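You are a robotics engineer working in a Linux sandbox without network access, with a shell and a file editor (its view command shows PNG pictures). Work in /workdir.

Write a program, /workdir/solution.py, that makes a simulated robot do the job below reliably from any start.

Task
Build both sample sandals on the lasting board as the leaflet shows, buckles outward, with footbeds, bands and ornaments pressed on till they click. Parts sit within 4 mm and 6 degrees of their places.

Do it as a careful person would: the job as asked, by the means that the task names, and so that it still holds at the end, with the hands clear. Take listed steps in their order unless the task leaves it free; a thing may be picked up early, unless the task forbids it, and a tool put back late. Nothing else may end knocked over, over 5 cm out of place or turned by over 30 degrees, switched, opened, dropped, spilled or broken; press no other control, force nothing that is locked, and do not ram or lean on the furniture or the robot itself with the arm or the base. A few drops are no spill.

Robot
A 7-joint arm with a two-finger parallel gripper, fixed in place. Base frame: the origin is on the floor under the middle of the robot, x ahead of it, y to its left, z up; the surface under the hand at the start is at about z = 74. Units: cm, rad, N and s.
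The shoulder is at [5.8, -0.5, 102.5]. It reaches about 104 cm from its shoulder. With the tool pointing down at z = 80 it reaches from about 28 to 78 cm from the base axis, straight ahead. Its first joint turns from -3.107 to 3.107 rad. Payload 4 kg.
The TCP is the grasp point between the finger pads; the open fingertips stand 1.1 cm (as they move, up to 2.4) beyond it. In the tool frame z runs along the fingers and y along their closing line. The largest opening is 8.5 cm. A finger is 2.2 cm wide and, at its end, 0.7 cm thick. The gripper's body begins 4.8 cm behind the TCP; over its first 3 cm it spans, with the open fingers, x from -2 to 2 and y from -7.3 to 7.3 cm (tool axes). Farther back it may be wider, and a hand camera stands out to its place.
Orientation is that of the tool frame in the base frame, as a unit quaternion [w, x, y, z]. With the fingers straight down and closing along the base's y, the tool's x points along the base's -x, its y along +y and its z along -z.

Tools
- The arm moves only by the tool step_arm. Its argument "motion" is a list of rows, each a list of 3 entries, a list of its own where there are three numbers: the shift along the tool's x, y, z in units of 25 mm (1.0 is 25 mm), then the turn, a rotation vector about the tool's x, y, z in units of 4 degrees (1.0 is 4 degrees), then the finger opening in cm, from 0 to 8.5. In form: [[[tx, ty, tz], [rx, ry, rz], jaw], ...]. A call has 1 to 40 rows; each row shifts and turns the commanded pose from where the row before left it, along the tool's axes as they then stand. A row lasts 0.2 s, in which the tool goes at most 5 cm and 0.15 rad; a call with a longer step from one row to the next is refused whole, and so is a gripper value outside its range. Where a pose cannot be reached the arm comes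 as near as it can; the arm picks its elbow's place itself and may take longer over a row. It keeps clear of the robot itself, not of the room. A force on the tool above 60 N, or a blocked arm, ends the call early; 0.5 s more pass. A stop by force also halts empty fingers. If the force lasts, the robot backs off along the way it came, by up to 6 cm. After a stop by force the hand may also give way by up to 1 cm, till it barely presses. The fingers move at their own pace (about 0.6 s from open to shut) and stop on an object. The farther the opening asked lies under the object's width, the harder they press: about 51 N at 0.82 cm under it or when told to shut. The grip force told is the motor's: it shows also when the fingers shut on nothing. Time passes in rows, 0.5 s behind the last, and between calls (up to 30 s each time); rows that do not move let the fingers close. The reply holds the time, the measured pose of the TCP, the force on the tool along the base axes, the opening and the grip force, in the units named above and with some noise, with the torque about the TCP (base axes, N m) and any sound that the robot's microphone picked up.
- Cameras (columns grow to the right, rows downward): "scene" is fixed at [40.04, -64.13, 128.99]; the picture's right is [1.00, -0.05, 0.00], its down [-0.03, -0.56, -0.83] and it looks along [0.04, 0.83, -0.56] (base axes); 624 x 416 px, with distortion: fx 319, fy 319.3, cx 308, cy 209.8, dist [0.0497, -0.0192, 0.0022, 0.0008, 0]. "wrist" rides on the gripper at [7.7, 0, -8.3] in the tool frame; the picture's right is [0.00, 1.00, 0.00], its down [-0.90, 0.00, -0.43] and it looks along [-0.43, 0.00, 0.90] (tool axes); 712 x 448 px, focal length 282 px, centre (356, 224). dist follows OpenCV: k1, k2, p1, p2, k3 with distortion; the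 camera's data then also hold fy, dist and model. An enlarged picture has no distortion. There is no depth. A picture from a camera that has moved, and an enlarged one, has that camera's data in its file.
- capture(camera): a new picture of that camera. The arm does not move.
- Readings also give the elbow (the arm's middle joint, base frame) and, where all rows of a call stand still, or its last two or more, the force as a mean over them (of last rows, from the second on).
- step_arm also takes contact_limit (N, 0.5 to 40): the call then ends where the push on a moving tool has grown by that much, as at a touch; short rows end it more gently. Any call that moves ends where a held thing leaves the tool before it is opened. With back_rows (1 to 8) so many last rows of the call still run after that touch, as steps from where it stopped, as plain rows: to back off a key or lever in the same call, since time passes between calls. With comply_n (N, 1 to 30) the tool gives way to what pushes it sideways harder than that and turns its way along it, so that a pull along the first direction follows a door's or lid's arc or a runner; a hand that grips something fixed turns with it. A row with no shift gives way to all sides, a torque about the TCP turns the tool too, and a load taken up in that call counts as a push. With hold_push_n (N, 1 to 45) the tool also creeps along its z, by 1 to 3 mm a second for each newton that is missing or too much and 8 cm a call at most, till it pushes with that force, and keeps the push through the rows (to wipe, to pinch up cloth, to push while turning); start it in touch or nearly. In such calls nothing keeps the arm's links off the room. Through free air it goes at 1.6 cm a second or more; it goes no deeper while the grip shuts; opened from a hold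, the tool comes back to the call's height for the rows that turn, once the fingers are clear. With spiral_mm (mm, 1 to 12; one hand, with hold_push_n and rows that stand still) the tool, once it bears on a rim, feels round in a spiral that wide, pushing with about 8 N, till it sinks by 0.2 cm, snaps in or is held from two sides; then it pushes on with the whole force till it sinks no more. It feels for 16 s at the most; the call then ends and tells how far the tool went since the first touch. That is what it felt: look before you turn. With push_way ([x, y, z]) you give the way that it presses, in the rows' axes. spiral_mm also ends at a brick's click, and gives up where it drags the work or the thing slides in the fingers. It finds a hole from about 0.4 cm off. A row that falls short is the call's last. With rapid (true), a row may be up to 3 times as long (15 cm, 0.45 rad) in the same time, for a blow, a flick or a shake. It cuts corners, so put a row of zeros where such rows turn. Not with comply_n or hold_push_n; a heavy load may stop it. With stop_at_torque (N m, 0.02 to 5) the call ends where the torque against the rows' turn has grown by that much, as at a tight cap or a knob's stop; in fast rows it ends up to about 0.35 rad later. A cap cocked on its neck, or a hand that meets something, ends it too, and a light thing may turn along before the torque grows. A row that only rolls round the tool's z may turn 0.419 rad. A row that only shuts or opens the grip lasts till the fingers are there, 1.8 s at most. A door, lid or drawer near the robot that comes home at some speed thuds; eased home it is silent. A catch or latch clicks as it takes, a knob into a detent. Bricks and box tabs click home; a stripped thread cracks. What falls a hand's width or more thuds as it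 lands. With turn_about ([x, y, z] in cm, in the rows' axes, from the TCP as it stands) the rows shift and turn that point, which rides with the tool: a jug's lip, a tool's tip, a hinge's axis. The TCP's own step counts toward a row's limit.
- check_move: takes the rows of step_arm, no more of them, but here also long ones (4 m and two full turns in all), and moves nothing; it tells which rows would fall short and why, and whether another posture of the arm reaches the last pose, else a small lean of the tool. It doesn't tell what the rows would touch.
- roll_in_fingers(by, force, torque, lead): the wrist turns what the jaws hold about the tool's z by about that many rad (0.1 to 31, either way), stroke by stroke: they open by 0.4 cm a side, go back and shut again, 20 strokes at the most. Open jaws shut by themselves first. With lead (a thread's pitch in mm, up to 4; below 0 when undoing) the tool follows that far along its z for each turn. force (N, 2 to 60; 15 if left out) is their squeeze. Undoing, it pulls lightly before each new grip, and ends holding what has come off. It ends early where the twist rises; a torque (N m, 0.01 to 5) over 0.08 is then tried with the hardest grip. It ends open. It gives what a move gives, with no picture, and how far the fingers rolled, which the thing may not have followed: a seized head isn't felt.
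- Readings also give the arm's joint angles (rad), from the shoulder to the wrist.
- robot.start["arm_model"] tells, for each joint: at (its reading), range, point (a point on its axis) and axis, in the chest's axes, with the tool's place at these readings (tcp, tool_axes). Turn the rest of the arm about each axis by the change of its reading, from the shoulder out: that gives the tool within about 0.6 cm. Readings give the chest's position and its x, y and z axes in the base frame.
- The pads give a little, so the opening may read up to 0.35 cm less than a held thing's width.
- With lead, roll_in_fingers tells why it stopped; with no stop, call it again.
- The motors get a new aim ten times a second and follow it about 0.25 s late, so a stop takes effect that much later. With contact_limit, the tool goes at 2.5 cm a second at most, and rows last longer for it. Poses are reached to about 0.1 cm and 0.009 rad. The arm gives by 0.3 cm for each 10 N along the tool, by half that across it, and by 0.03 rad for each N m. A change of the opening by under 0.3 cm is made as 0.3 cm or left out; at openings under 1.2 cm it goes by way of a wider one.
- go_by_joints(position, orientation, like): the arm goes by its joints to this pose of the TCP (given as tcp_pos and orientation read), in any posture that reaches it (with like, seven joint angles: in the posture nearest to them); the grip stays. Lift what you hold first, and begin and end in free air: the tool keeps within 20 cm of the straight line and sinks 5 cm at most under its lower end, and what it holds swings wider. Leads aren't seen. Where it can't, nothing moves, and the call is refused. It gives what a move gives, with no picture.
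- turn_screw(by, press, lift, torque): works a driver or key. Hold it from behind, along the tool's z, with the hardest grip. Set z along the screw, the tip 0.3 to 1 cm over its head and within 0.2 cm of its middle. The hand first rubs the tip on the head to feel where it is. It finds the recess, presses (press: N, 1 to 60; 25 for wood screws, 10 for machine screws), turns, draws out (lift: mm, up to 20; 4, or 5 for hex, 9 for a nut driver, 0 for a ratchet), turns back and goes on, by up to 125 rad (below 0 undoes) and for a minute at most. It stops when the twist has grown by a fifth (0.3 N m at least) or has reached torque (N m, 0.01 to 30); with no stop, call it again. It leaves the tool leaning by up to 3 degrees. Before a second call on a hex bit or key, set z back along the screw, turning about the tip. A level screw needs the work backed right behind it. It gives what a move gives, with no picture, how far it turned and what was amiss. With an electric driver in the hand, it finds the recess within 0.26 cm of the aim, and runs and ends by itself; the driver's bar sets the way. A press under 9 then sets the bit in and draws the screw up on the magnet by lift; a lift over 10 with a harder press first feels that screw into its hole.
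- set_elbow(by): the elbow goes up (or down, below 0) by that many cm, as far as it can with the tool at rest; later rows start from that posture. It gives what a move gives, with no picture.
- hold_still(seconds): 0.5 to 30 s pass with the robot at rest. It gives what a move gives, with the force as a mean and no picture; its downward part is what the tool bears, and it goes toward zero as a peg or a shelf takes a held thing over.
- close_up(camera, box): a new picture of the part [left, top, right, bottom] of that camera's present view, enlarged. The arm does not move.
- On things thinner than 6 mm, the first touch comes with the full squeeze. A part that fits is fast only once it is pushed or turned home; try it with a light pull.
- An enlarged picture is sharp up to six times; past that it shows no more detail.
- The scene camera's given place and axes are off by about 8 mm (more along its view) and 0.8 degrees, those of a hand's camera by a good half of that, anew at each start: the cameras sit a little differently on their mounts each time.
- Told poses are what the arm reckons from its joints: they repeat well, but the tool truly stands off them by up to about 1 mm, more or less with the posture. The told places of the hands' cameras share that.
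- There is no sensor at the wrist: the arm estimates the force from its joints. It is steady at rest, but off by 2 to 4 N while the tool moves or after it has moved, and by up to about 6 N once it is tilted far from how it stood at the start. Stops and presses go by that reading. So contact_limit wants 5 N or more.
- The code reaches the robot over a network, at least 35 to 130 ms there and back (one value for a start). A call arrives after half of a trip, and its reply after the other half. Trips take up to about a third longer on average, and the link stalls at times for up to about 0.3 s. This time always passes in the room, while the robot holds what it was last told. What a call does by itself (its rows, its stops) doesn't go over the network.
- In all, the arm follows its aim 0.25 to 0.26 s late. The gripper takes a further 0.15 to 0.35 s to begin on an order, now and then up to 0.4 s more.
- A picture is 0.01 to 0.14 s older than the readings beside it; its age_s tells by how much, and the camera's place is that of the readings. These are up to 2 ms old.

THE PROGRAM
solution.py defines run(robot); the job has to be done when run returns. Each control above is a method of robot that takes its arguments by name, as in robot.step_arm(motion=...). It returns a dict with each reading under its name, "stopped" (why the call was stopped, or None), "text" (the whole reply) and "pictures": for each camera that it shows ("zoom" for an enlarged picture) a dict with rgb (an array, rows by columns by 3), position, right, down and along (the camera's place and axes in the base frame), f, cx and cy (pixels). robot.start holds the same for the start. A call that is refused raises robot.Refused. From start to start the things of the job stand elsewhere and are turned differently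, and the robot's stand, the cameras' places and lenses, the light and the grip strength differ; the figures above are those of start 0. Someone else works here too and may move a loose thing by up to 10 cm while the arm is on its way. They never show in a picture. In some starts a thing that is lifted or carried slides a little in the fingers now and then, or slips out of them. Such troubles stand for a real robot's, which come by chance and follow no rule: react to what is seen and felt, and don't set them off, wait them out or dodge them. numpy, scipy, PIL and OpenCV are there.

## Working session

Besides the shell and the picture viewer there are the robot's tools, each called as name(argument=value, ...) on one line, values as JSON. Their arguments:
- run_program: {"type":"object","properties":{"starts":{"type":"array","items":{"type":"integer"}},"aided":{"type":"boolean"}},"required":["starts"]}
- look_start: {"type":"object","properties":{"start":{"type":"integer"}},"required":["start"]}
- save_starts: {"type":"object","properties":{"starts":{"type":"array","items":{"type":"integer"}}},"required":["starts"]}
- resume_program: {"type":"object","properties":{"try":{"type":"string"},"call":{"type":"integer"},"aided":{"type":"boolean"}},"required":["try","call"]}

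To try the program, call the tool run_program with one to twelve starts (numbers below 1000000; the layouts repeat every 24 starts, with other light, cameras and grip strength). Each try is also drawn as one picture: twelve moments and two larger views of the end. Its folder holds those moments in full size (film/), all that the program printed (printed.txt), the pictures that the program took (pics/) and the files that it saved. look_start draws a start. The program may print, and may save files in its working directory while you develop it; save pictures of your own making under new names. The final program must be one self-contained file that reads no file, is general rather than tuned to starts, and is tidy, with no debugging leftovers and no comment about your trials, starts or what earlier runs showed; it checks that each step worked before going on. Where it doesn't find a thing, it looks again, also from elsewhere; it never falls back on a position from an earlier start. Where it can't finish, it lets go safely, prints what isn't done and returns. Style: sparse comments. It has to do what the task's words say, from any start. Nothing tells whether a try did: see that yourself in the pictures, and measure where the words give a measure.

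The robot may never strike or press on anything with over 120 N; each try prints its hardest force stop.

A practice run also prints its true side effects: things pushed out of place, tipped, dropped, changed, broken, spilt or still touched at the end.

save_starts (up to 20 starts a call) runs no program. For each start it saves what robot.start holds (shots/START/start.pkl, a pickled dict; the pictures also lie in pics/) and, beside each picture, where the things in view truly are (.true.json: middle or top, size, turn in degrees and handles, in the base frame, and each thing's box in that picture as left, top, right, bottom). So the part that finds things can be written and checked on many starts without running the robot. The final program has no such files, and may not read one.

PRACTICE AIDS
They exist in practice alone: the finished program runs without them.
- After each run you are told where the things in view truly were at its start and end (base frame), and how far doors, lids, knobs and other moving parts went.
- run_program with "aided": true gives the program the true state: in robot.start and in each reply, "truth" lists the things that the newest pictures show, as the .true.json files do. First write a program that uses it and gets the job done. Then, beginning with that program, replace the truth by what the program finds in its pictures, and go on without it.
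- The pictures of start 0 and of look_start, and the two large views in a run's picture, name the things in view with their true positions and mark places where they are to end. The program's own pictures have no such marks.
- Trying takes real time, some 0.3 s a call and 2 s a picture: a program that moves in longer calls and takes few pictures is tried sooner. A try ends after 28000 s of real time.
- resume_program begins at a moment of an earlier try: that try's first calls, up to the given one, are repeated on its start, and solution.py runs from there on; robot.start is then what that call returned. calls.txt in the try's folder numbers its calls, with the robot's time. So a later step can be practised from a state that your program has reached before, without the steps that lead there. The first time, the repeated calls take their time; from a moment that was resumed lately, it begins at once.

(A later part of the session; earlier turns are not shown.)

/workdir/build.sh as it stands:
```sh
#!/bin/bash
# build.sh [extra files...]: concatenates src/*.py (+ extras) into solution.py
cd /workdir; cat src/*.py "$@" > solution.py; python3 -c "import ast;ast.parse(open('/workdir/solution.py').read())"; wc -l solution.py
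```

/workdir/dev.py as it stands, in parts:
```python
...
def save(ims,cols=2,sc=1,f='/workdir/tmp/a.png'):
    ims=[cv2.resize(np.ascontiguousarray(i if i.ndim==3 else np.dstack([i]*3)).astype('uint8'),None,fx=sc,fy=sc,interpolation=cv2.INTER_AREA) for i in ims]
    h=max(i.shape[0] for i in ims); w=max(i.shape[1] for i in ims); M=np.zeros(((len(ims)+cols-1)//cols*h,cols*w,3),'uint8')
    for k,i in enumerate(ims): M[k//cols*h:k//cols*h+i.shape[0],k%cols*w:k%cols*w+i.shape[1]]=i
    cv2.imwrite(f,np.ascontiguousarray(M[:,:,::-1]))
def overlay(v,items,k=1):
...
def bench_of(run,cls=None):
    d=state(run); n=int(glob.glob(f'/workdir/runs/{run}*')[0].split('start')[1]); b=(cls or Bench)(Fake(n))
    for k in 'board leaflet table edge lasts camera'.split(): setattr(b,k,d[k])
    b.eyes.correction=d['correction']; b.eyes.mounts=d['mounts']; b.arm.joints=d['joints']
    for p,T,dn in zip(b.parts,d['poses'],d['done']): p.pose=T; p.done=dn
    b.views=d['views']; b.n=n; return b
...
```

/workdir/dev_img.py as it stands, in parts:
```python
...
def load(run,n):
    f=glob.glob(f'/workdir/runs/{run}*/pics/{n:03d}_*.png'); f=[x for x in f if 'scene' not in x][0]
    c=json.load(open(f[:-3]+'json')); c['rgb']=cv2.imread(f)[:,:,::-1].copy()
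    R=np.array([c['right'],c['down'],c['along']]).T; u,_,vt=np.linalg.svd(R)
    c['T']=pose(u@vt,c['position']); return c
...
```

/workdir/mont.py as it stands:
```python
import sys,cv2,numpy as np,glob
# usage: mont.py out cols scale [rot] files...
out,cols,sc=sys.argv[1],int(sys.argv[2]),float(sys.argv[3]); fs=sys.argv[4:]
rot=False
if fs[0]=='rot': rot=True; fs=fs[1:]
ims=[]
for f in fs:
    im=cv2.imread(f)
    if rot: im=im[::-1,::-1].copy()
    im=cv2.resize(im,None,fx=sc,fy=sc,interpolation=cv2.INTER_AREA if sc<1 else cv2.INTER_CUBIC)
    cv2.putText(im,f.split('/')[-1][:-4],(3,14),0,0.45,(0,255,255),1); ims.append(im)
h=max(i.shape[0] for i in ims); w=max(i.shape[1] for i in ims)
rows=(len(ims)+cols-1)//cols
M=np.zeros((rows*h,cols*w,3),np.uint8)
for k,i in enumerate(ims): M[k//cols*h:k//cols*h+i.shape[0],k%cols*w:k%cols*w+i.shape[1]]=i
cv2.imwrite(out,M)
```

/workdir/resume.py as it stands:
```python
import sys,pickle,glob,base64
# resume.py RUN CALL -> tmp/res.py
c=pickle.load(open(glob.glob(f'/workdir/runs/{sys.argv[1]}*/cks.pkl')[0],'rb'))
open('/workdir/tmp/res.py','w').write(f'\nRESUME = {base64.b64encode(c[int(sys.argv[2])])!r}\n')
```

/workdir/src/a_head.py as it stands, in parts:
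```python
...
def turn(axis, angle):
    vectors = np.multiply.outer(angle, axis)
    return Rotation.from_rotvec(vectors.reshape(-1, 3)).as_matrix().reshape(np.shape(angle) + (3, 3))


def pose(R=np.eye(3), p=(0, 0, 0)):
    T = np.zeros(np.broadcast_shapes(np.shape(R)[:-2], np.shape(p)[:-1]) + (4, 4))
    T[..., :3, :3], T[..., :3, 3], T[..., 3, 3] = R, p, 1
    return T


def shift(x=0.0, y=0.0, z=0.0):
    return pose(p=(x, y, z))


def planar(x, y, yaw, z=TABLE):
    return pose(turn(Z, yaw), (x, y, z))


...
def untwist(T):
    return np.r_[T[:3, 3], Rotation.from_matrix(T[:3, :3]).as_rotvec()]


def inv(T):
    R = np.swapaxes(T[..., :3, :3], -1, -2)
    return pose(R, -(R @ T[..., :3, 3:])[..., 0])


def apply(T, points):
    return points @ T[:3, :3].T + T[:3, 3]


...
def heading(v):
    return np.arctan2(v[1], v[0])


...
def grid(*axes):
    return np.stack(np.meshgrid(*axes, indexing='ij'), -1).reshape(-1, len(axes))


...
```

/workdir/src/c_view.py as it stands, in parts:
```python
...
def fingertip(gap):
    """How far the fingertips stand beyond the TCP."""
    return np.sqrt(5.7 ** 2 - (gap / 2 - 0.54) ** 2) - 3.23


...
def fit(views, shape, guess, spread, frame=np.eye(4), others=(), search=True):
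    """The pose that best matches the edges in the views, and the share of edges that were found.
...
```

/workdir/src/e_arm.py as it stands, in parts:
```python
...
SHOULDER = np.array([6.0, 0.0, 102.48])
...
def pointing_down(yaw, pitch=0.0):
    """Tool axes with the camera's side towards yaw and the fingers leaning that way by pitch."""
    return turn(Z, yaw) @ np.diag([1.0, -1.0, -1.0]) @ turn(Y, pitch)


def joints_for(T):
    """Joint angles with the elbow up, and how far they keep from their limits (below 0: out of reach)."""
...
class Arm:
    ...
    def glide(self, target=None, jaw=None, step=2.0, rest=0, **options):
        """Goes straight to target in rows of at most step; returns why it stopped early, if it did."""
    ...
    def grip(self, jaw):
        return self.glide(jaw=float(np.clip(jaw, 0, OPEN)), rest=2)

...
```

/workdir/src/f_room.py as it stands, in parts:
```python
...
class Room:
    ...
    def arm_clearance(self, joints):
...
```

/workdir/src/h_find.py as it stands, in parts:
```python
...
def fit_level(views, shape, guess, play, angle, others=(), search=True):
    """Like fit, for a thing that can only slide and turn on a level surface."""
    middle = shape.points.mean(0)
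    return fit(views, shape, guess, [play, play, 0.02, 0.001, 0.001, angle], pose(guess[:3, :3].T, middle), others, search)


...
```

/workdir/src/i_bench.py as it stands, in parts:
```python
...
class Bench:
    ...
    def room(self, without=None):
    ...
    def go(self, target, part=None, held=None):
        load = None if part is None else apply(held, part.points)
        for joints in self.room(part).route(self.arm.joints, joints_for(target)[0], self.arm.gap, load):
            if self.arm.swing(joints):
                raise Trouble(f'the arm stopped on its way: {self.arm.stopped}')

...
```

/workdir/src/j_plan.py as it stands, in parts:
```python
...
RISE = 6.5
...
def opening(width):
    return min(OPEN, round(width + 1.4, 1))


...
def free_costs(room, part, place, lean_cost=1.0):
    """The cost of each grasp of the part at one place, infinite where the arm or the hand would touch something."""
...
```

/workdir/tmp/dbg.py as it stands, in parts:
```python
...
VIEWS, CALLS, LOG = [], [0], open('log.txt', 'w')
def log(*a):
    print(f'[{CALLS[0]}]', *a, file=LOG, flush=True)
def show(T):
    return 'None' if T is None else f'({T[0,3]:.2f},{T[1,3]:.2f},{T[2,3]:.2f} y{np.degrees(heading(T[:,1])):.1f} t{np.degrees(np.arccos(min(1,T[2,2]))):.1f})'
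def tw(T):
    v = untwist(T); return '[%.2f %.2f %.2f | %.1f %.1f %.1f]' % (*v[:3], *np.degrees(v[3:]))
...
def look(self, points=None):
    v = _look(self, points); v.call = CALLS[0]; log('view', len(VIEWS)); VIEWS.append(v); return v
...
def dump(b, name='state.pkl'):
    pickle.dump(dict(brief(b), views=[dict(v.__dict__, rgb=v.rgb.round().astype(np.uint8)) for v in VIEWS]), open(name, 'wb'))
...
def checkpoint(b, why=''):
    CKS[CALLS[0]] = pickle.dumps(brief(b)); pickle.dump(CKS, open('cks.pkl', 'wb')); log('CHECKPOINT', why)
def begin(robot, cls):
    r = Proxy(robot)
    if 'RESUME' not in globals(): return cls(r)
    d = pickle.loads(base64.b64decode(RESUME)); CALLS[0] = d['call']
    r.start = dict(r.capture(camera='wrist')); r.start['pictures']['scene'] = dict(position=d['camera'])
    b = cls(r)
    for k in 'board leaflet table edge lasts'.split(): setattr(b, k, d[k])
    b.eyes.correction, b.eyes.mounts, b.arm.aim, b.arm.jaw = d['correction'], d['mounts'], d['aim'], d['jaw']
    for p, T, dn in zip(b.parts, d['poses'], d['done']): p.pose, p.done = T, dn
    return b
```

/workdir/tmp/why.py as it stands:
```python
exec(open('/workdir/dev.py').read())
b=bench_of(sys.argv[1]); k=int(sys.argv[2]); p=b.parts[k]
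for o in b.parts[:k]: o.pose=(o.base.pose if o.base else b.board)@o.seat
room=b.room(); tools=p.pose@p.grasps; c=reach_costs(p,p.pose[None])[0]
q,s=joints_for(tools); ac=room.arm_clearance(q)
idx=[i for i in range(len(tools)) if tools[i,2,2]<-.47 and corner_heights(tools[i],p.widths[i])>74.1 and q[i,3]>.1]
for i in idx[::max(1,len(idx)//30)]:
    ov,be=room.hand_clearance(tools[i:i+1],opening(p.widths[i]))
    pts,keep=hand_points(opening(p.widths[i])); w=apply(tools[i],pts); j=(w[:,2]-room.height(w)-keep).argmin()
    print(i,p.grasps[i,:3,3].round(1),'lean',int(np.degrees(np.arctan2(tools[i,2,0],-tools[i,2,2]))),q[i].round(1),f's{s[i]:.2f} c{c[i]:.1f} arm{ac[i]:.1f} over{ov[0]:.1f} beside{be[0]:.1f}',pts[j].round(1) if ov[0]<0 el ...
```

run_program(starts=[0,1])

```text
start 0: the program ran to its end; ended at 103 s after 38 calls; force stops 0; side effects: none; picture: runs/013_start0/film.png
truly, at the start (base frame, cm): left outsole middle [63.0, 10.5, 75.1], turned 92.0 degrees; left midsole middle [72.7, 58.9, 74.5], turned 88.0 degrees; right outsole middle [62.1, 45.8, 75.1], turned 93.0 degrees; right midsole middle [70.6, 0.4, 74.5], turned 90.0 degrees; left footbed middle [62.9, -18.4, 74.5], turned -37.0 degrees; toe band middle [47.1, 7.7, 75.0], turned 7.0 degrees; flower ornament middle [46.6, 44.9, 74.5], turned -92.0 degrees; buckle band middle [41.3, 54.1, 75.0], turned -56.0 degrees; instep band middle [36.6, 1.7, 75.1], turned 54.0 degrees; concho ornament middle [46.0, 15.3, 74.5], turned 112.0 degrees; right footbed middle [61.8, 74.9, 74.5], turned 46.0 degrees; toe band middle [43.9, 73.1, 75.0], turned 171.0 degrees; flower ornament middle [45.0, 28.5, 74.5], turned 168.0 degrees; buckle band middle [51.4, -0.9, 75.0], turned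 -91.0 degrees; instep band middle [46.4, 66.1, 75.1], turned 105.0 degrees; concho ornament middle [50.8, 53.7, 74.5], turned -17.0 degrees
truly, at the end (base frame, cm): left outsole middle [63.0, 10.5, 75.1], turned 92.0 degrees; left midsole middle [72.7, 58.9, 74.5], turned 88.0 degrees; right outsole middle [62.1, 45.8, 75.1], turned 93.0 degrees; right midsole middle [70.6, 0.4, 74.5], turned 90.0 degrees; left footbed middle [62.9, -18.4, 74.5], turned -37.0 degrees; toe band middle [47.1, 7.7, 75.0], turned 7.0 degrees; flower ornament middle [46.6, 44.9, 74.5], turned -92.0 degrees; buckle band middle [41.3, 54.1, 75.0], turned -56.0 degrees; instep band middle [36.6, 1.7, 75.1], turned 54.0 degrees; concho ornament middle [46.0, 15.3, 74.5], turned 112.0 degrees; right footbed middle [61.8, 74.9, 74.5], turned 46.0 degrees; toe band middle [43.9, 73.1, 75.0], turned 171.0 degrees; flower ornament middle [45.0, 28.5, 74.5], turned 168.0 degrees; buckle band middle [51.4, -0.9, 75.0], turned -91.0 degrees; instep band middle [46.4, 66.1, 75.1], turned 105.0 degrees; concho ornament middle [50.8, 53.7, 74.5], turned -17.0 degrees
lost [] 18 90 [38]

start 1: the program ran to its end; ended at 102 s after 38 calls; force stops 0; side effects: none; picture: runs/013_start1/film.png
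truly, at the start (base frame, cm): left outsole middle [68.3, -4.7, 75.1], turned 91.0 degrees; left midsole middle [70.6, 40.9, 74.5], turned -96.0 degrees; right outsole middle [70.0, 30.0, 75.1], turned 92.0 degrees; right midsole middle [66.8, -16.8, 74.5], turned 85.0 degrees; left footbed middle [71.2, -31.2, 74.5], turned 103.0 degrees; toe band middle [53.2, -3.9, 76.0], turned 121.0 degrees; flower ornament middle [39.5, 41.1, 74.5], turned -6.0 degrees; buckle band middle [51.2, 60.5, 75.0], turned -168.0 degrees; instep band middle [69.9, -38.0, 75.2], turned -172.0 degrees; right footbed middle [75.6, 60.5, 74.5], turned 99.0 degrees; toe band middle [51.7, 45.7, 75.0], turned 84.0 degrees; flower ornament middle [50.0, 23.0, 74.5], turned 124.0 degrees; buckle band middle [48.5, -12.9, 75.0], turned -40.0 degrees; instep band middle [39.7, 52.0, 75.1], turned 145.0 degrees; concho ornament middle [53.6, 33.1, 74.5], turned 84.0 degrees; leaflet middle [36.6, 13.0, 87.3], turned 90.0 degrees
truly, at the end (base frame, cm): left outsole middle [68.3, -4.7, 75.1], turned 91.0 degrees; left midsole middle [70.6, 40.9, 74.5], turned -96.0 degrees; right outsole middle [70.0, 30.0, 75.1], turned 92.0 degrees; right midsole middle [66.8, -16.8, 74.5], turned 85.0 degrees; left footbed middle [71.2, -31.2, 74.5], turned 103.0 degrees; toe band middle [53.2, -3.9, 76.0], turned 121.0 degrees; flower ornament middle [39.5, 41.1, 74.5], turned -6.0 degrees; buckle band middle [51.2, 60.5, 75.0], turned -168.0 degrees; instep band middle [69.9, -38.0, 75.2], turned -172.0 degrees; right footbed middle [75.6, 60.5, 74.5], turned 99.0 degrees; toe band middle [51.7, 45.7, 75.0], turned 84.0 degrees; flower ornament middle [50.0, 23.0, 74.5], turned 124.0 degrees; buckle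 band middle [48.5, -12.9, 75.0], turned -40.0 degrees; instep band middle [39.7, 52.0, 75.1], turned 145.0 degrees; concho ornament middle [53.6, 33.1, 74.5], turned 84.0 degrees; shoe last middle [44.0, -30.0, 77.8], turned 90.0 degrees
lost [] 18 88 [38]
```

```bash
cd /workdir && cat > tmp/x3.py <<'EOF'
def padded(part, T, m=1.0):
    p = apply(T, part.points)
    return (p[:, None] + grid((-m, m), (-m, m), (0,))).reshape(-1, 3)
def seat_of(b, p): return (p.base.pose if p.base else b.board) @ p.seat
def pick(b, part, k):
    arm = b.arm
    grasp, width = part.grasps[k], part.widths[k]
    log('pick', part.name, 'grasp', tw(grasp), 'width', round(width, 2), 'lean', np.degrees(np.arccos(-(part.pose @ grasp)[2, 2])).round())
    arm.grip(opening(width))
    b.go(shift(z=RISE) @ part.pose @ grasp)
    v = b.eyes.look(padded(part, part.pose))
    T, share = fit_level([v], part.shape, part.pose, 0.6, 0.1)
    log('refit', show(part.pose), show(T), round(share, 2))
    part.pose = T
    arm.glide(shift(z=2) @ T @ grasp)
    arm.glide(T @ grasp, contact_limit=6, step=0.5)
    v2 = b.eyes.look(padded(part, part.pose))
    T2, share = fit([v, v2], part.shape, T, [.2,.2,.2,.02,.02,.02], search=False)
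    log('two views', show(T2), round(share, 2), 'one', show(fit([v2], part.shape, T, [.2,.2,.2,.02,.02,.02], search=False)[0]))
    part.pose = T2
    arm.grip(width - 1.0)
    held = inv(arm.tool) @ part.pose
    log('held off by', tw(held @ grasp))
    arm.glide(shift(z=RISE) @ arm.aim, step=1.5)
    return held
def in_hand(b, part, held, v, others=()):
    T, share = fit([v], part.shape, v.tool @ held, [0.4, 0.3, 0.3, 0.03, 0.08, 0.04], frame=inv(held), others=others)
    new = inv(v.tool) @ T
    log('in hand moved', tw(new @ inv(held)), round(share, 2))
    return new
def mount(b, part, held, engage, offset):
    arm = b.arm
    seat = seat_of(b, part)
    goals = seat @ part.symmetries @ inv(held)
    q, s = joints_for(goals)
    k = np.argmax(np.minimum(s, .3) - goals[:, 2, 2]); sym = part.symmetries[k]
    hover = shift(*(seat[:3, :3] @ offset)) @ goals[k]
    b.go(hover, part, held)
    bs, bp = (part.base.shape, part.base.pose) if part.base else (b.board_shape, b.board)
    v = b.eyes.look(np.vstack([padded(part, arm.tool @ held), padded(part, seat)]))
    held = in_hand(b, part, held, v)
    T, share = fit([v], bs, bp, [.3,.3,.15,.005,.005,.03], others=[(part.shape, v.tool @ held)])
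    log('base', show(bp), show(T), round(share, 2))
    if part.base: part.base.pose = T
    else: b.board = T
    goal = seat_of(b, part) @ sym @ inv(held)
    arm.glide(shift(z=offset[2]) @ goal)
    arm.glide(shift(z=engage + 0.4) @ goal, rest=1)
    log('off goal', tw(inv(shift(z=engage + 0.4) @ goal) @ arm.tool))
    return goal, held
def run(robot):
    b = begin(robot, Bench); arm = b.arm
    try:
        for i in (0, 1):
            part = b.parts[i]
            here = free_costs(b.room(), part, part.pose); final = free_costs(b.room(part), part, seat_of(b, part), 2.0)
            held = pick(b, part, (here + final).argmin())
            goal, held = mount(b, part, held, 0.3, np.array([0, -7 * part.side, 3.5]))
            arm.glide(shift(z=-0.2) @ goal, contact_limit=6, step=0.15)
            log('stopped at', tw(inv(goal) @ arm.tool))
            robot.hold_still(seconds=0.5); CALLS[0] += 1
            arm.grip(arm.gap + 1.2)
            part.pose = seat_of(b, part)
            arm.glide(shift(z=RISE) @ arm.aim)
            v = b.eyes.look(padded(part, part.pose))
            T, share = fit([v], part.shape, part.pose, [.3,.3,.15,.02,.02,.03])
            log('placed', tw(inv(part.pose) @ T), round(share, 2)); part.pose = T; part.done = True
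            checkpoint(b)
    finally: dump(b)
EOF
python resume.py 013_start0 38 && ./build.sh tmp/dbg.py tmp/res.py tmp/x3.py
```

```text
1423 solution.py
```

resume_program(try="013_start0", call=38)

```text
start 0: the program crashed; ended at 103 s after 1 calls; force stops 0; side effects: none; picture: runs/014_start0/film.png
truly, at the start (base frame, cm): left outsole middle [63.0, 10.5, 75.1], turned 92.0 degrees; left midsole middle [72.7, 58.9, 74.5], turned 88.0 degrees; right outsole middle [62.1, 45.8, 75.1], turned 93.0 degrees; right midsole middle [70.6, 0.4, 74.5], turned 90.0 degrees; left footbed middle [62.9, -18.4, 74.5], turned -37.0 degrees; toe band middle [47.1, 7.7, 75.0], turned 7.0 degrees; flower ornament middle [46.6, 44.9, 74.5], turned -92.0 degrees; buckle band middle [41.3, 54.1, 75.0], turned -56.0 degrees; instep band middle [36.6, 1.7, 75.1], turned 54.0 degrees; concho ornament middle [46.0, 15.3, 74.5], turned 112.0 degrees; right footbed middle [61.8, 74.9, 74.5], turned 46.0 degrees; toe band middle [43.9, 73.1, 75.0], turned 171.0 degrees; flower ornament middle [45.0, 28.5, 74.5], turned 168.0 degrees; buckle band middle [51.4, -0.9, 75.0], turned -91.0 degrees; instep band middle [46.4, 66.1, 75.1], turned 105.0 degrees; concho ornament middle [50.8, 53.7, 74.5], turned -17.0 degrees
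truly, at the end (base frame, cm): left outsole middle [63.0, 10.5, 75.1], turned 92.0 degrees; left midsole middle [72.7, 58.9, 74.5], turned 88.0 degrees; right outsole middle [62.1, 45.8, 75.1], turned 93.0 degrees; right midsole middle [70.6, 0.4, 74.5], turned 90.0 degrees; left footbed middle [62.9, -18.4, 74.5], turned -37.0 degrees; toe band middle [47.1, 7.7, 75.0], turned 7.0 degrees; flower ornament middle [46.6, 44.9, 74.5], turned -92.0 degrees; buckle band middle [41.3, 54.1, 75.0], turned -56.0 degrees; instep band middle [36.6, 1.7, 75.1], turned 54.0 degrees; concho ornament middle [46.0, 15.3, 74.5], turned 112.0 degrees; right footbed middle [61.8, 74.9, 74.5], turned 46.0 degrees; toe band middle [43.9, 73.1, 75.0], turned 171.0 degrees; flower ornament middle [45.0, 28.5, 74.5], turned 168.0 degrees; buckle band middle [51.4, -0.9, 75.0], turned -91.0 degrees; instep band middle [46.4, 66.1, 75.1], turned 105.0 degrees; concho ornament middle [50.8, 53.7, 74.5], turned -17.0 degrees
Traceback (most recent call last):
  File "solution.py", line 1406, in run
    b = begin(robot, Bench); arm = b.arm
  File "solution.py", line 1348, in begin
    b = cls(r)
  File "solution.py", line 1035, in __init__
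    self.arm = Arm(robot)
               ~~~^^^^^^^
  File "solution.py", line 577, in __init__
    self.note(robot.start, tool_pose(robot.start))
                           ~~~~~~~~~^^^^^^^^^^^^^
  File "solution.py", line 569, in tool_pose
    return pose(Rotation.from_quat(np.roll(reply['orientation'], -1)).as_matrix(), reply['tcp_pos'])
                                           ~~~~~^^^^^^^^^^^^^^^
KeyError: 'orientation'
```

```bash
cd /workdir && sed -i "s/r.start = dict(r.capture(camera='wrist')); /r.start = dict(r.hold_still(seconds=0.5), pictures=r.capture(camera='wrist')['pictures']); /" tmp/dbg.py && ./build.sh tmp/dbg.py tmp/res.py tmp/x3.py
```

```text
1423 solution.py
```

resume_program(try="013_start0", call=38)

```text
start 0: the program ran to its end; ended at 148 s after 36 calls; force stops 0; side effects: none; picture: runs/015_start0/film.png
truly, at the start (base frame, cm): left outsole middle [63.0, 10.5, 75.1], turned 92.0 degrees; left midsole middle [72.7, 58.9, 74.5], turned 88.0 degrees; right outsole middle [62.1, 45.8, 75.1], turned 93.0 degrees; right midsole middle [70.6, 0.4, 74.5], turned 90.0 degrees; left footbed middle [62.9, -18.4, 74.5], turned -37.0 degrees; toe band middle [47.1, 7.7, 75.0], turned 7.0 degrees; flower ornament middle [46.6, 44.9, 74.5], turned -92.0 degrees; buckle band middle [41.3, 54.1, 75.0], turned -56.0 degrees; instep band middle [36.6, 1.7, 75.1], turned 54.0 degrees; concho ornament middle [46.0, 15.3, 74.5], turned 112.0 degrees; right footbed middle [61.8, 74.9, 74.5], turned 46.0 degrees; toe band middle [43.9, 73.1, 75.0], turned 171.0 degrees; flower ornament middle [45.0, 28.5, 74.5], turned 168.0 degrees; buckle band middle [51.4, -0.9, 75.0], turned -91.0 degrees; instep band middle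 [46.4, 66.1, 75.1], turned 105.0 degrees; concho ornament middle [50.8, 53.7, 74.5], turned -17.0 degrees
truly, at the end (base frame, cm): left outsole middle [62.0, 22.9, 76.7], turned 90.0 degrees; left midsole middle [72.7, 58.9, 74.5], turned 88.0 degrees; right outsole middle [62.1, 33.3, 76.9], turned 90.0 degrees; right midsole middle [70.6, 0.4, 74.5], turned 90.0 degrees; left footbed middle [62.9, -18.4, 74.5], turned -37.0 degrees; toe band middle [47.1, 7.7, 75.0], turned 7.0 degrees; flower ornament middle [46.6, 44.9, 74.5], turned -92.0 degrees; buckle band middle [41.3, 54.1, 75.0], turned -56.0 degrees; instep band middle [36.6, 1.7, 75.1], turned 54.0 degrees; concho ornament middle [46.0, 15.3, 74.5], turned 112.0 degrees; right footbed middle [61.8, 74.9, 74.5], turned 46.0 degrees; toe band middle [43.9, 73.1, 75.0], turned 171.0 degrees; flower ornament middle [45.0, 28.5, 74.5], turned 168.0 degrees; buckle band middle [51.4, -0.9, 75.0], turned -91.0 degrees; instep band middle [46.4, 66.1, 75.1], turned 105.0 degrees; concho ornament middle [50.8, 53.7, 74.5], turned -17.0 degrees
```

```bash
cd /workdir && cat runs/015*/log.txt
```

```text
[39]     hold_still 0 {'seconds': 0.5} [44.48, 68.62, 90.88] F [0.2, -1.2, -3.2] gap 8.53 0.0  mean force: [0.21, -1.13, -3.27]
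[40] pick left outsole grasp [2.60 -0.18 2.19 | 180.0 3.1 0.0] width 5.59 lean 0.0
[41]     step_arm 3  [44.48, 68.62, 90.88] F [0.2, -1.1, -3.3] gap 6.99 0.0  mean force: [0.19, -1.15, -3.28] joints allow a turn about the tool's z of: [4.189, -2.094]
[43] view 0
[43] refit (62.85,10.40,74.00 y92.0 t0.0) (62.80,10.46,74.00 y91.9 t0.0) 0.81
[44]     step_arm 3  [65.39, 10.35, 78.12] F [2.0, -1.1, 0.6] gap 6.99 0.1  joints allow a turn about the tool's z of: [3.491, -3.665]
[45]     step_arm 4 {'contact_limit': 6} [65.42, 10.35, 76.14] F [1.2, -1.3, 0.6] gap 6.99 0.1  joints allow a turn about the tool's z of: [3.491, -3.665]
[46] view 1
[46] two views (62.85,10.45,74.04 y92.0 t0.3) 0.81 one (62.87,10.45,74.00 y91.9 t0.2)
[47]     step_arm 3  [65.46, 10.39, 76.29] F [1.5, -1.0, 3.7] gap 4.93 17.5  mean force: [1.26, -0.97, 2.56] joints allow a turn about the tool's z of: [3.491, -3.665]
[47] held off by [0.00 0.03 0.08 | -0.2 -0.3 -0.3]
[48]     step_arm 5  [65.44, 10.32, 82.71] F [-0.1, -1.0, -2.5] gap 4.93 17.7  joints allow a turn about the tool's z of: [3.491, -3.665]
[50] view 2
[50] in hand moved [0.13 0.22 -0.03 | -0.2 -0.0 0.7] 0.37
[50] base (61.85,27.97,74.00 y90.0 t0.1) (61.91,27.96,74.01 y89.9 t0.1) 0.79
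[51]     step_arm 4  [64.36, 22.8, 81.51] F [2.4, -2.6, -0.9] gap 4.93 17.3  joints allow a turn about the tool's z of: [3.142, -3.84]
[52]     step_arm 3  [64.42, 22.83, 78.63] F [1.5, -0.5, 0.0] gap 4.93 17.3  joints allow a turn about the tool's z of: [3.142, -3.84]
[52] off goal [0.06 -0.01 0.00 | -0.1 0.0 0.2]
[53]     step_arm 7 {'contact_limit': 6} [64.42, 22.82, 78.02] F [1.9, -1.9, 4.0] gap 4.93 17.5  joints allow a turn about the tool's z of: [3.142, -3.84]
[53] stopped at [0.06 -0.00 -0.09 | 0.2 0.1 0.2]
[55]     step_arm 3  [64.42, 22.81, 78.01] F [2.2, -1.3, -0.1] gap 6.15 0.0  mean force: [2.14, -1.31, 0.01] joints allow a turn about the tool's z of: [3.142, -3.84]
[56]     step_arm 4  [64.37, 22.75, 84.17] F [0.9, -1.1, -0.7] gap 6.15 0.1  joints allow a turn about the tool's z of: [3.142, -3.84]
[57] view 3
[57] placed [0.03 0.09 -0.01 | -0.0 0.3 0.1] 0.88
[57] CHECKPOINT 
[57] pick right outsole grasp [2.58 0.20 2.39 | 178.4 -3.1 21.9] width 5.59 lean 14.0
[58]     step_arm 3  [64.4, 22.77, 84.19] F [0.6, -1.2, -1.2] gap 7.08 0.0  mean force: [0.57, -1.08, -0.94] joints allow a turn about the tool's z of: [3.142, -3.84]
[60] view 4
[60] refit (61.99,45.77,74.00 y92.7 t0.0) (61.85,45.70,74.00 y93.0 t0.0) 0.87
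[61]     step_arm 3  [64.41, 46.04, 78.49] F [3.3, -0.6, -0.6] gap 7.08 0.1  joints allow a turn about the tool's z of: [2.443, -4.014]
[62]     step_arm 4 {'contact_limit': 6} [64.43, 46.02, 76.37] F [1.4, -0.1, -0.9] gap 7.08 0.1  joints allow a turn about the tool's z of: [2.618, -4.014]
[63] view 5
[63] two views (61.90,45.70,73.99 y93.0 t0.4) 0.86 one (61.92,45.71,73.95 y92.9 t0.0)
[64]     step_arm 3  [64.43, 46.06, 76.5] F [0.6, 1.0, 0.7] gap 4.93 15.6  mean force: [0.66, 0.41, -0.08] joints allow a turn about the tool's z of: [2.618, -4.014]
[64] held off by [0.02 0.03 0.15 | 0.3 -0.4 -0.2]
[65]     step_arm 5  [64.37, 46.04, 82.82] F [-0.3, -0.3, -1.7] gap 4.93 15.6  joints allow a turn about the tool's z of: [2.443, -4.014]
[67] view 6
[67] in hand moved [0.07 0.25 0.08 | -0.5 -0.1 0.6] 0.37
[67] base (61.91,27.96,74.01 y89.9 t0.1) (61.90,27.97,74.04 y90.0 t0.2) 0.92
[68]     step_arm 4  [64.36, 33.63, 81.78] F [1.7, -2.1, -1.3] gap 4.93 15.3  joints allow a turn about the tool's z of: [2.967, -4.189]
[69]     step_arm 3  [64.35, 33.59, 78.95] F [1.4, -1.6, 0.3] gap 4.93 15.6  joints allow a turn about the tool's z of: [2.967, -4.189]
[69] off goal [-0.02 0.05 0.08 | -0.1 0.2 0.1]
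[70]     step_arm 7 {'contact_limit': 6} [64.39, 33.64, 78.33] F [-0.7, -1.8, 2.8] gap 4.96 16.1  joints allow a turn about the tool's z of: [2.967, -4.363]
[70] stopped at [0.04 -0.00 0.01 | -0.1 0.2 0.1]
[72]     step_arm 3  [64.39, 33.64, 78.33] F [0.7, -0.9, 0.9] gap 6.21 0.1  mean force: [0.66, -0.94, 0.88] joints allow a turn about the tool's z of: [2.967, -4.189]
[73]     step_arm 4  [64.36, 33.61, 84.64] F [1.0, -1.0, 0.0] gap 6.21 0.0  joints allow a turn about the tool's z of: [2.967, -4.189]
[74] view 7
[74] placed [0.09 0.13 0.02 | 0.1 -0.0 -0.0] 0.86
[74] CHECKPOINT 
```

```bash
cd /workdir && python mont.py tmp/a.png 2 1 $(ls runs/015*/pics/*.png | sed -n '3,6p'); ls runs/015*/pics/*.png
```

```text
runs/015_start0/pics/053_zoom.png
runs/015_start0/pics/055_wrist.png
runs/015_start0/pics/059_zoom.png
runs/015_start0/pics/062_wrist.png
runs/015_start0/pics/067_wrist.png
runs/015_start0/pics/075_zoom.png
runs/015_start0/pics/079_zoom.png
runs/015_start0/pics/082_zoom.png
runs/015_start0/pics/087_zoom.png
runs/015_start0/pics/095_zoom.png
```

View /workdir/tmp/a.png

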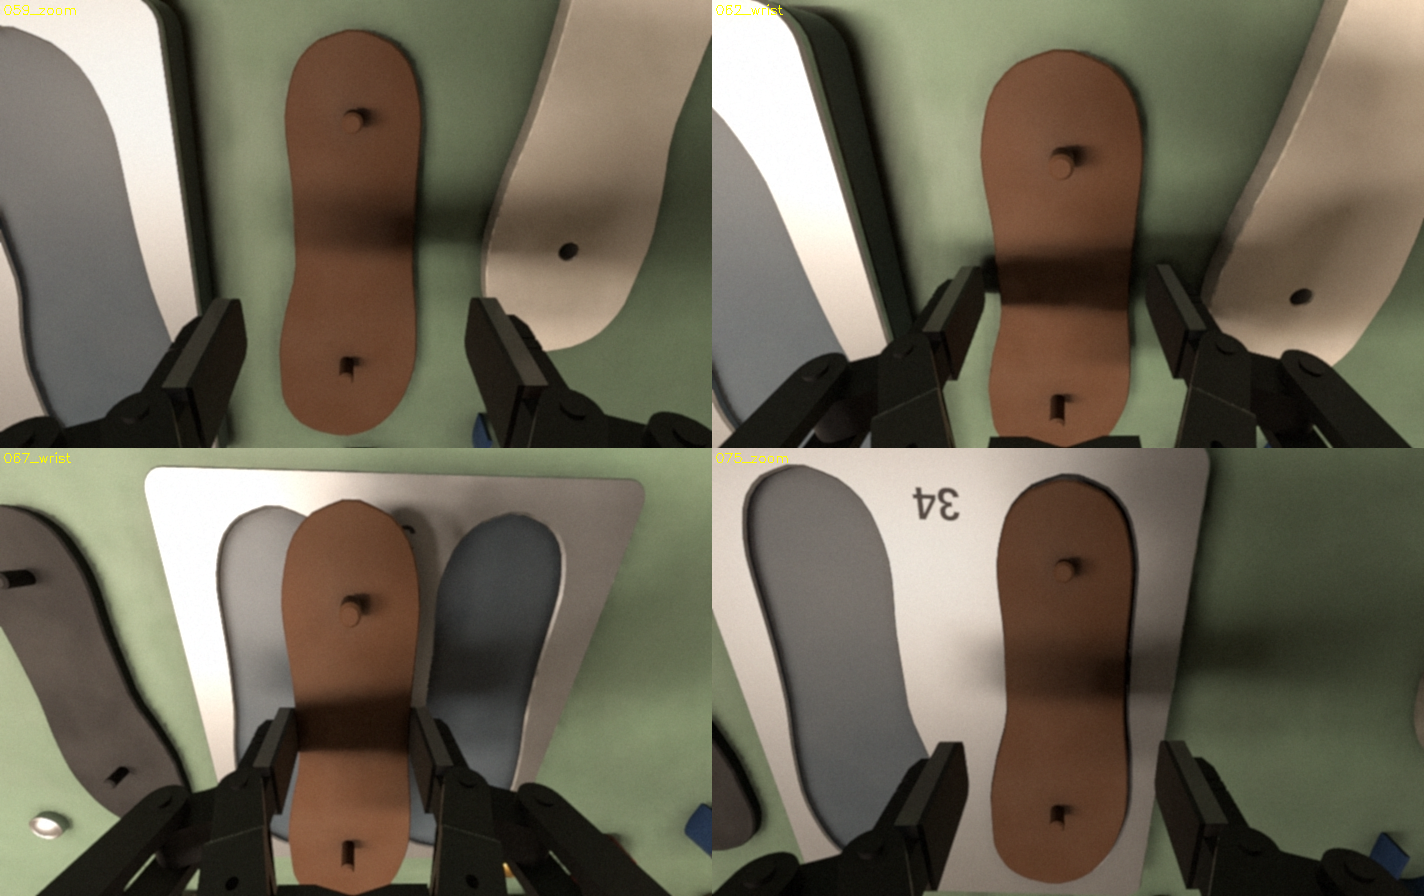

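```bash
cd /workdir && cat > tmp/v1.py <<'EOF'
exec(open('/workdir/dev.py').read())
b=bench_of('015'); V=b.views; p=b.parts[0]
held=inv(V[1].tool)@fit([V[1]],p.shape,planar(62.85,10.45,np.radians(2)),[.2,.2,.2,.02,.02,.02])[0]
v=V[2]; print(untwist(inv(V[1].tool)@V[1].camera), untwist(inv(v.tool)@v.camera))
T0=v.tool@held
T,s=fit([v],p.shape,T0,[0.4, 0.3, 0.3, 0.03, 0.08, 0.04],frame=inv(held)); print(s,untwist(inv(v.tool)@T@inv(held)))
T2,s=fit([v],p.shape,T0,[0.4, 0.3, 0.6, 0.1, 0.15, 0.08],frame=inv(held)); print(s,untwist(inv(v.tool)@T2@inv(held)))
save([overlay(v,[(p.shape,x)],2)[:,450:1000] for x in (T0,T,T2)],3)
EOF
python tmp/v1.py
```

```text
[ 7.517  0.205 -8.264 -0.349 -0.348  1.55 ] [ 7.511  0.205 -8.264 -0.349 -0.348  1.55 ]
0.3157894736842105 [-0.01   0.02   0.019 -0.    -0.007  0.002]
0.6710526315789473 [ 0.077  0.14   0.14  -0.095 -0.041 -0.007]
```

View /workdir/tmp/a.png

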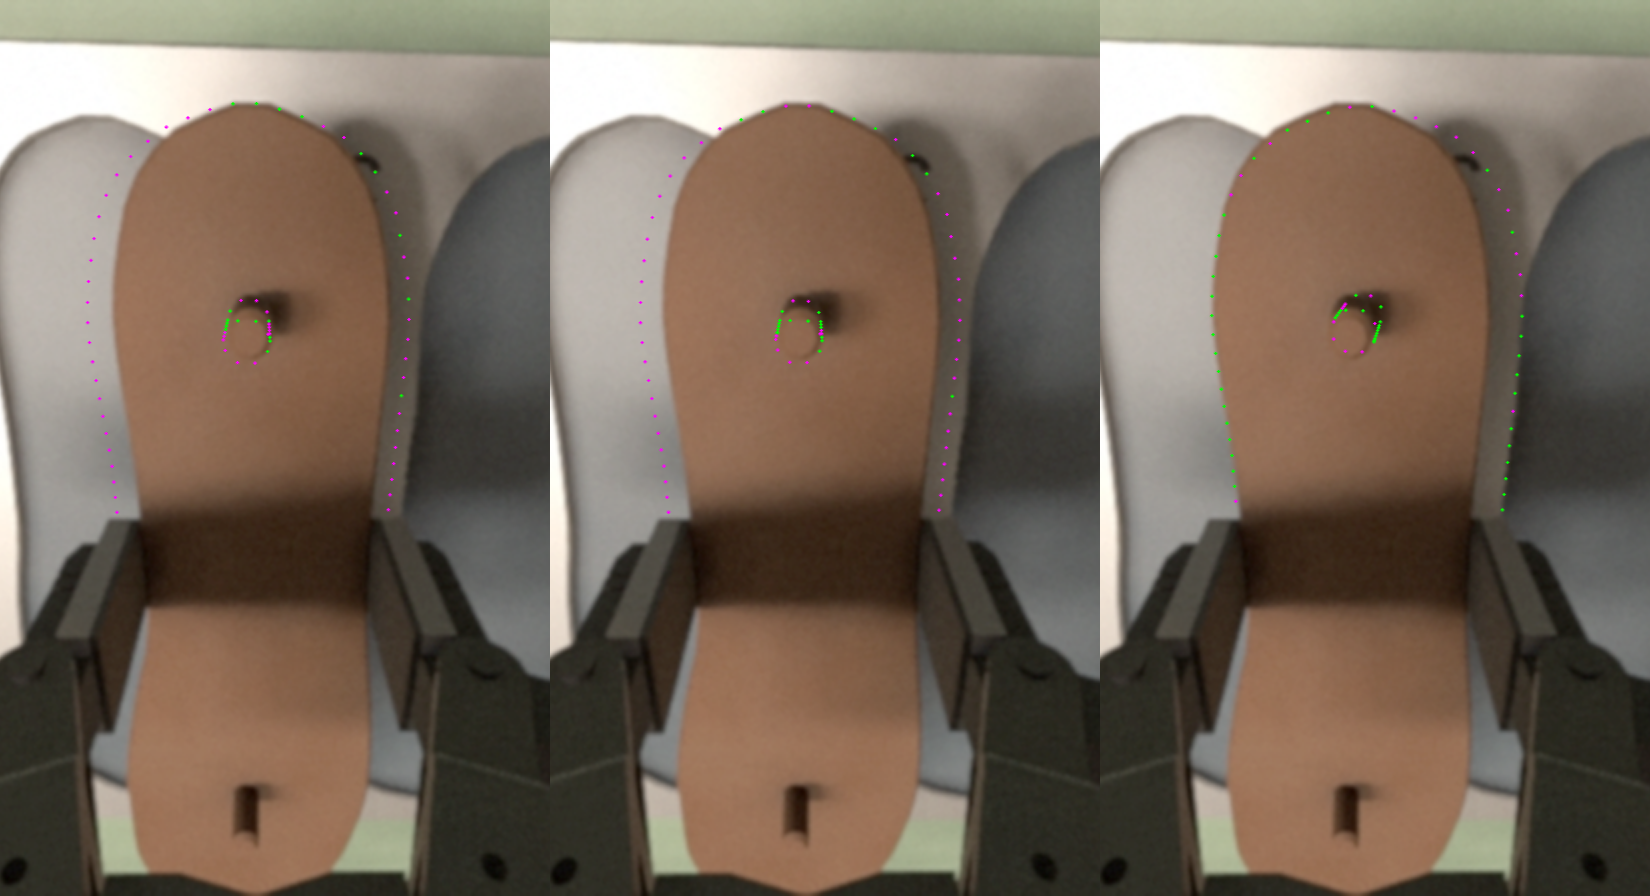

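```bash
cd /workdir && python tmp/why.py 013_start0 2 | head -40; python - <<'EOF'
import pickle
d=pickle.load(open('/workdir/shots/0/start.pkl','rb'))
print(d['arm_model'])
EOF
```

```text
0 [ 1.3 -0.2  2.2] lean 55 [ 0.9  1.6  0.   0.3  1.1  0.9 -1.5] s0.04 c2.9 arm-2.5 over0.3 beside19.8  
1 [ 1.3 -0.2  2.2] lean -55 [0.9 1.6 0.  0.3 1.1 0.9 1.6] s0.04 cinf arm-2.5 over-3.1 beside15.4 [10.   1.3 -7.9] [61.5 59.8 72.3]
68 [-6.3  0.   1.9] lean 55 [ 1.1  1.5  0.   0.6  1.1  1.  -1.8] s0.27 c2.4 arm0.2 over0.4 beside14.8  
69 [-6.3  0.   1.9] lean -55 [1.1 1.5 0.  0.6 1.1 1.  1.4] s0.27 cinf arm0.2 over-2.4 beside10.2 [10.   1.3 -7.9] [54.  61.2 72.1]
70 [-6.1  0.   2. ] lean 48 [ 1.   1.4  0.   0.5  0.9  1.  -1.6] s0.19 c2.2 arm0.2 over0.4 beside15.9  
71 [-6.1  0.   2. ] lean -48 [1.  1.4 0.  0.5 0.9 1.  1.6] s0.19 cinf arm0.2 over-0.9 beside11.6 [10.   1.3 -7.9] [53.8 61.3 73.6]
72 [-5.9  0.   2. ] lean 41 [ 1.   1.5  0.   0.3  0.7  1.1 -1.3] s0.04 c2.4 arm-0.5 over0.5 beside17.2  
73 [-5.9  0.   2. ] lean -41 [1.  1.5 0.  0.3 0.7 1.1 1.8] s0.04 c2.4 arm-0.5 over0.5 beside13.3  
{'at': [-0.47002, 0.63443, -0.99466, 1.36799, 0.52849, 1.41564, 2.63231], 'range': [[-3.05433, 3.05433], [-2.19911, 2.19911], [-3.05433, 3.05433], [0.03491, 2.53073], [-3.05433, 3.05433], [-2.04204, 2.04204], [-3.05433, 3.05433]], 'point': [[6.0, 0.0, -12.84], [5.76, -0.48, 0.0], [16.58, -6.69, 16.94], [27.48, -11.84, 34.21], [45.21, -1.25, 31.31], [54.33, 3.88, 29.68], [54.34, 3.88, 12.93]], 'axis': [[0.0, 0.0, 1.0], [0.4529, 0.8916, 0.0], [-0.5284, 0.2684, -0.8054], [-0.3554, 0.7916, 0.497], [-0.8616, -0.4836, 0.1541], [-0.4896, 0.8719, -0.0013], [-0.001, 0.0009, 1.0]], 'slides': [False, False, False, False, False, False, False], 'tcp': [54.35, 3.87, -1.27], 'tool_axes': [[-1.0, -0.0023, -0.001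], [-0.0023, 1.0, -0.0009], [0.001, -0.0009, -1.0]]}
```

```bash
cd /workdir && cat > tmp/x4.py <<'EOF'
def run(robot):
    b = begin(robot, Bench); arm = b.arm
    try:
        for i, spot in ((2, (-5, 0)), (5, (1, 0))):
            part = b.parts[i]
            at = apply(part.pose, np.array([*spot, 1.0]))
            way = heading(at - SHOULDER)
            gap = 1.5
            best = None
            for lean in np.radians(range(0, 60, 3)):
                R = pointing_down(way, lean)
                T = pose(R, at + 1.1 * np.array(R[:, 0]) - fingertip(gap) * R[:, 2])
                q, s = joints_for(np.array([T, shift(z=3) @ T])); c = b.room().arm_clearance(q)
                if s.min() > 0 and (best is None or c.min() > best[0]): best = c.min(), T, lean
            log('best', best[0], np.degrees(best[2])); T = best[1]
            arm.grip(gap)
            b.go(shift(z=3) @ T)
            arm.glide(shift(z=-0.6) @ T, contact_limit=6, step=0.3)
            log('touch', tw(inv(T) @ arm.tool), arm.tool[2, 3] - T[2, 3])
            arm.glide(shift(*(-10 * turn(Z, way) @ X)) @ arm.aim, step=0.7, hold_push_n=8, push_way=(-arm.aim[2, :3]).tolist())
            arm.aim = arm.tool
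            arm.glide(shift(z=8) @ arm.aim)
            b.eyes.look()
            checkpoint(b)
    finally: dump(b)
EOF
python resume.py 015_start0 74 && ./build.sh tmp/dbg.py tmp/res.py tmp/x4.py; cat runs/015*/calls.txt | tail -2
```

```text
1379 solution.py
73 148.3 s step_arm
74 148.3 s close_up
```

resume_program(try="015_start0", call=74)

```text
start 0: the program ran to its end; ended at 174 s after 14 calls; force stops 0; side effects: none; picture: runs/016_start0/film.png
truly, at the start (base frame, cm): left outsole middle [63.0, 10.5, 75.1], turned 92.0 degrees; left midsole middle [72.7, 58.9, 74.5], turned 88.0 degrees; right outsole middle [62.1, 45.8, 75.1], turned 93.0 degrees; right midsole middle [70.6, 0.4, 74.5], turned 90.0 degrees; left footbed middle [62.9, -18.4, 74.5], turned -37.0 degrees; toe band middle [47.1, 7.7, 75.0], turned 7.0 degrees; flower ornament middle [46.6, 44.9, 74.5], turned -92.0 degrees; buckle band middle [41.3, 54.1, 75.0], turned -56.0 degrees; instep band middle [36.6, 1.7, 75.1], turned 54.0 degrees; concho ornament middle [46.0, 15.3, 74.5], turned 112.0 degrees; right footbed middle [61.8, 74.9, 74.5], turned 46.0 degrees; toe band middle [43.9, 73.1, 75.0], turned 171.0 degrees; flower ornament middle [45.0, 28.5, 74.5], turned 168.0 degrees; buckle band middle [51.4, -0.9, 75.0], turned -91.0 degrees; instep band middle [46.4, 66.1, 75.1], turned 105.0 degrees; concho ornament middle [50.8, 53.7, 74.5], turned -17.0 degrees
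truly, at the end (base frame, cm): left outsole middle [62.0, 22.9, 76.7], turned 90.0 degrees; left midsole middle [64.2, 55.0, 74.5], turned 130.0 degrees; right outsole middle [62.1, 33.3, 76.9], turned 90.0 degrees; right midsole middle [70.6, 0.4, 74.5], turned 90.0 degrees; left footbed middle [62.9, -18.4, 74.5], turned -37.0 degrees; toe band middle [47.1, 7.7, 75.0], turned 7.0 degrees; flower ornament middle [46.6, 44.9, 74.5], turned -92.0 degrees; buckle band middle [41.3, 54.1, 75.0], turned -56.0 degrees; instep band middle [36.6, 1.7, 75.1], turned 54.0 degrees; concho ornament middle [46.0, 15.3, 74.5], turned 112.0 degrees; right footbed middle [56.0, 67.6, 74.5], turned 46.0 degrees; toe band middle [43.9, 73.1, 75.0], turned 171.0 degrees; flower ornament middle [45.0, 28.5, 74.5], turned 168.0 degrees; buckle band middle [51.4, -0.9, 75.0], turned -91.0 degrees; instep band middle [46.4, 66.1, 75.1], turned 105.0 degrees; concho ornament middle [50.8, 53.7, 74.5], turned -17.0 degrees
```

```bash
cd /workdir && cat runs/016*/log.txt | sed 's/joints allow.*//'
```

```text
[75]     hold_still 0 {'seconds': 0.5} [64.37, 33.62, 84.63] F [0.9, -1.4, 0.3] gap 6.21 0.1  mean force: [0.83, -1.33, 0.36]
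[76] best 3.903779538216334 42.0
[77]     step_arm 3  [64.36, 33.62, 84.63] F [0.9, -1.3, 0.4] gap 1.48 0.1  mean force: [0.85, -1.31, 0.35] 
[79]     step_arm 12 {'contact_limit': 6} [66.78, 58.44, 77.43] F [-0.2, -1.0, 4.1] gap 1.48 0.1  
[79] touch [-0.05 0.02 0.14 | -0.1 0.4 0.1] -0.13851128708729732
[80]     step_arm 15 {'hold_push_n': 8, 'push_way': [-0.67, -0.0, 0.74]} [59.81, 51.71, 77.43] F [4.3, 3.8, 8.5] gap 1.48 0.3  
[81]     step_arm 5  [59.52, 51.49, 84.53] F [0.5, -0.7, -2.1] gap 1.48 0.0  
[82] view 0
[82] CHECKPOINT 
[82] best 2.5184076810799496 51.0
[83]     step_arm 3  [59.53, 51.51, 84.51] F [0.3, -1.1, -1.7] gap 1.48 0.0  mean force: [0.28, -1.13, -1.76] 
[85]     step_arm 12 {'contact_limit': 6} [61.4, 73.2, 77.36] F [0.4, -2.4, 3.5] gap 1.48 0.1  
[85] touch [0.04 0.04 0.12 | 0.0 0.4 -0.1] -0.04702350893479945
[86]     step_arm 15 {'hold_push_n': 8, 'push_way': [-0.78, -0.0, 0.63]} [55.54, 65.53, 77.35] F [2.6, 1.7, 5.8] gap 1.48 0.0  
[87]     step_arm 4  [55.38, 65.26, 84.37] F [2.3, 0.3, -2.8] gap 1.48 0.0  
[88] view 1
[88] CHECKPOINT 
```

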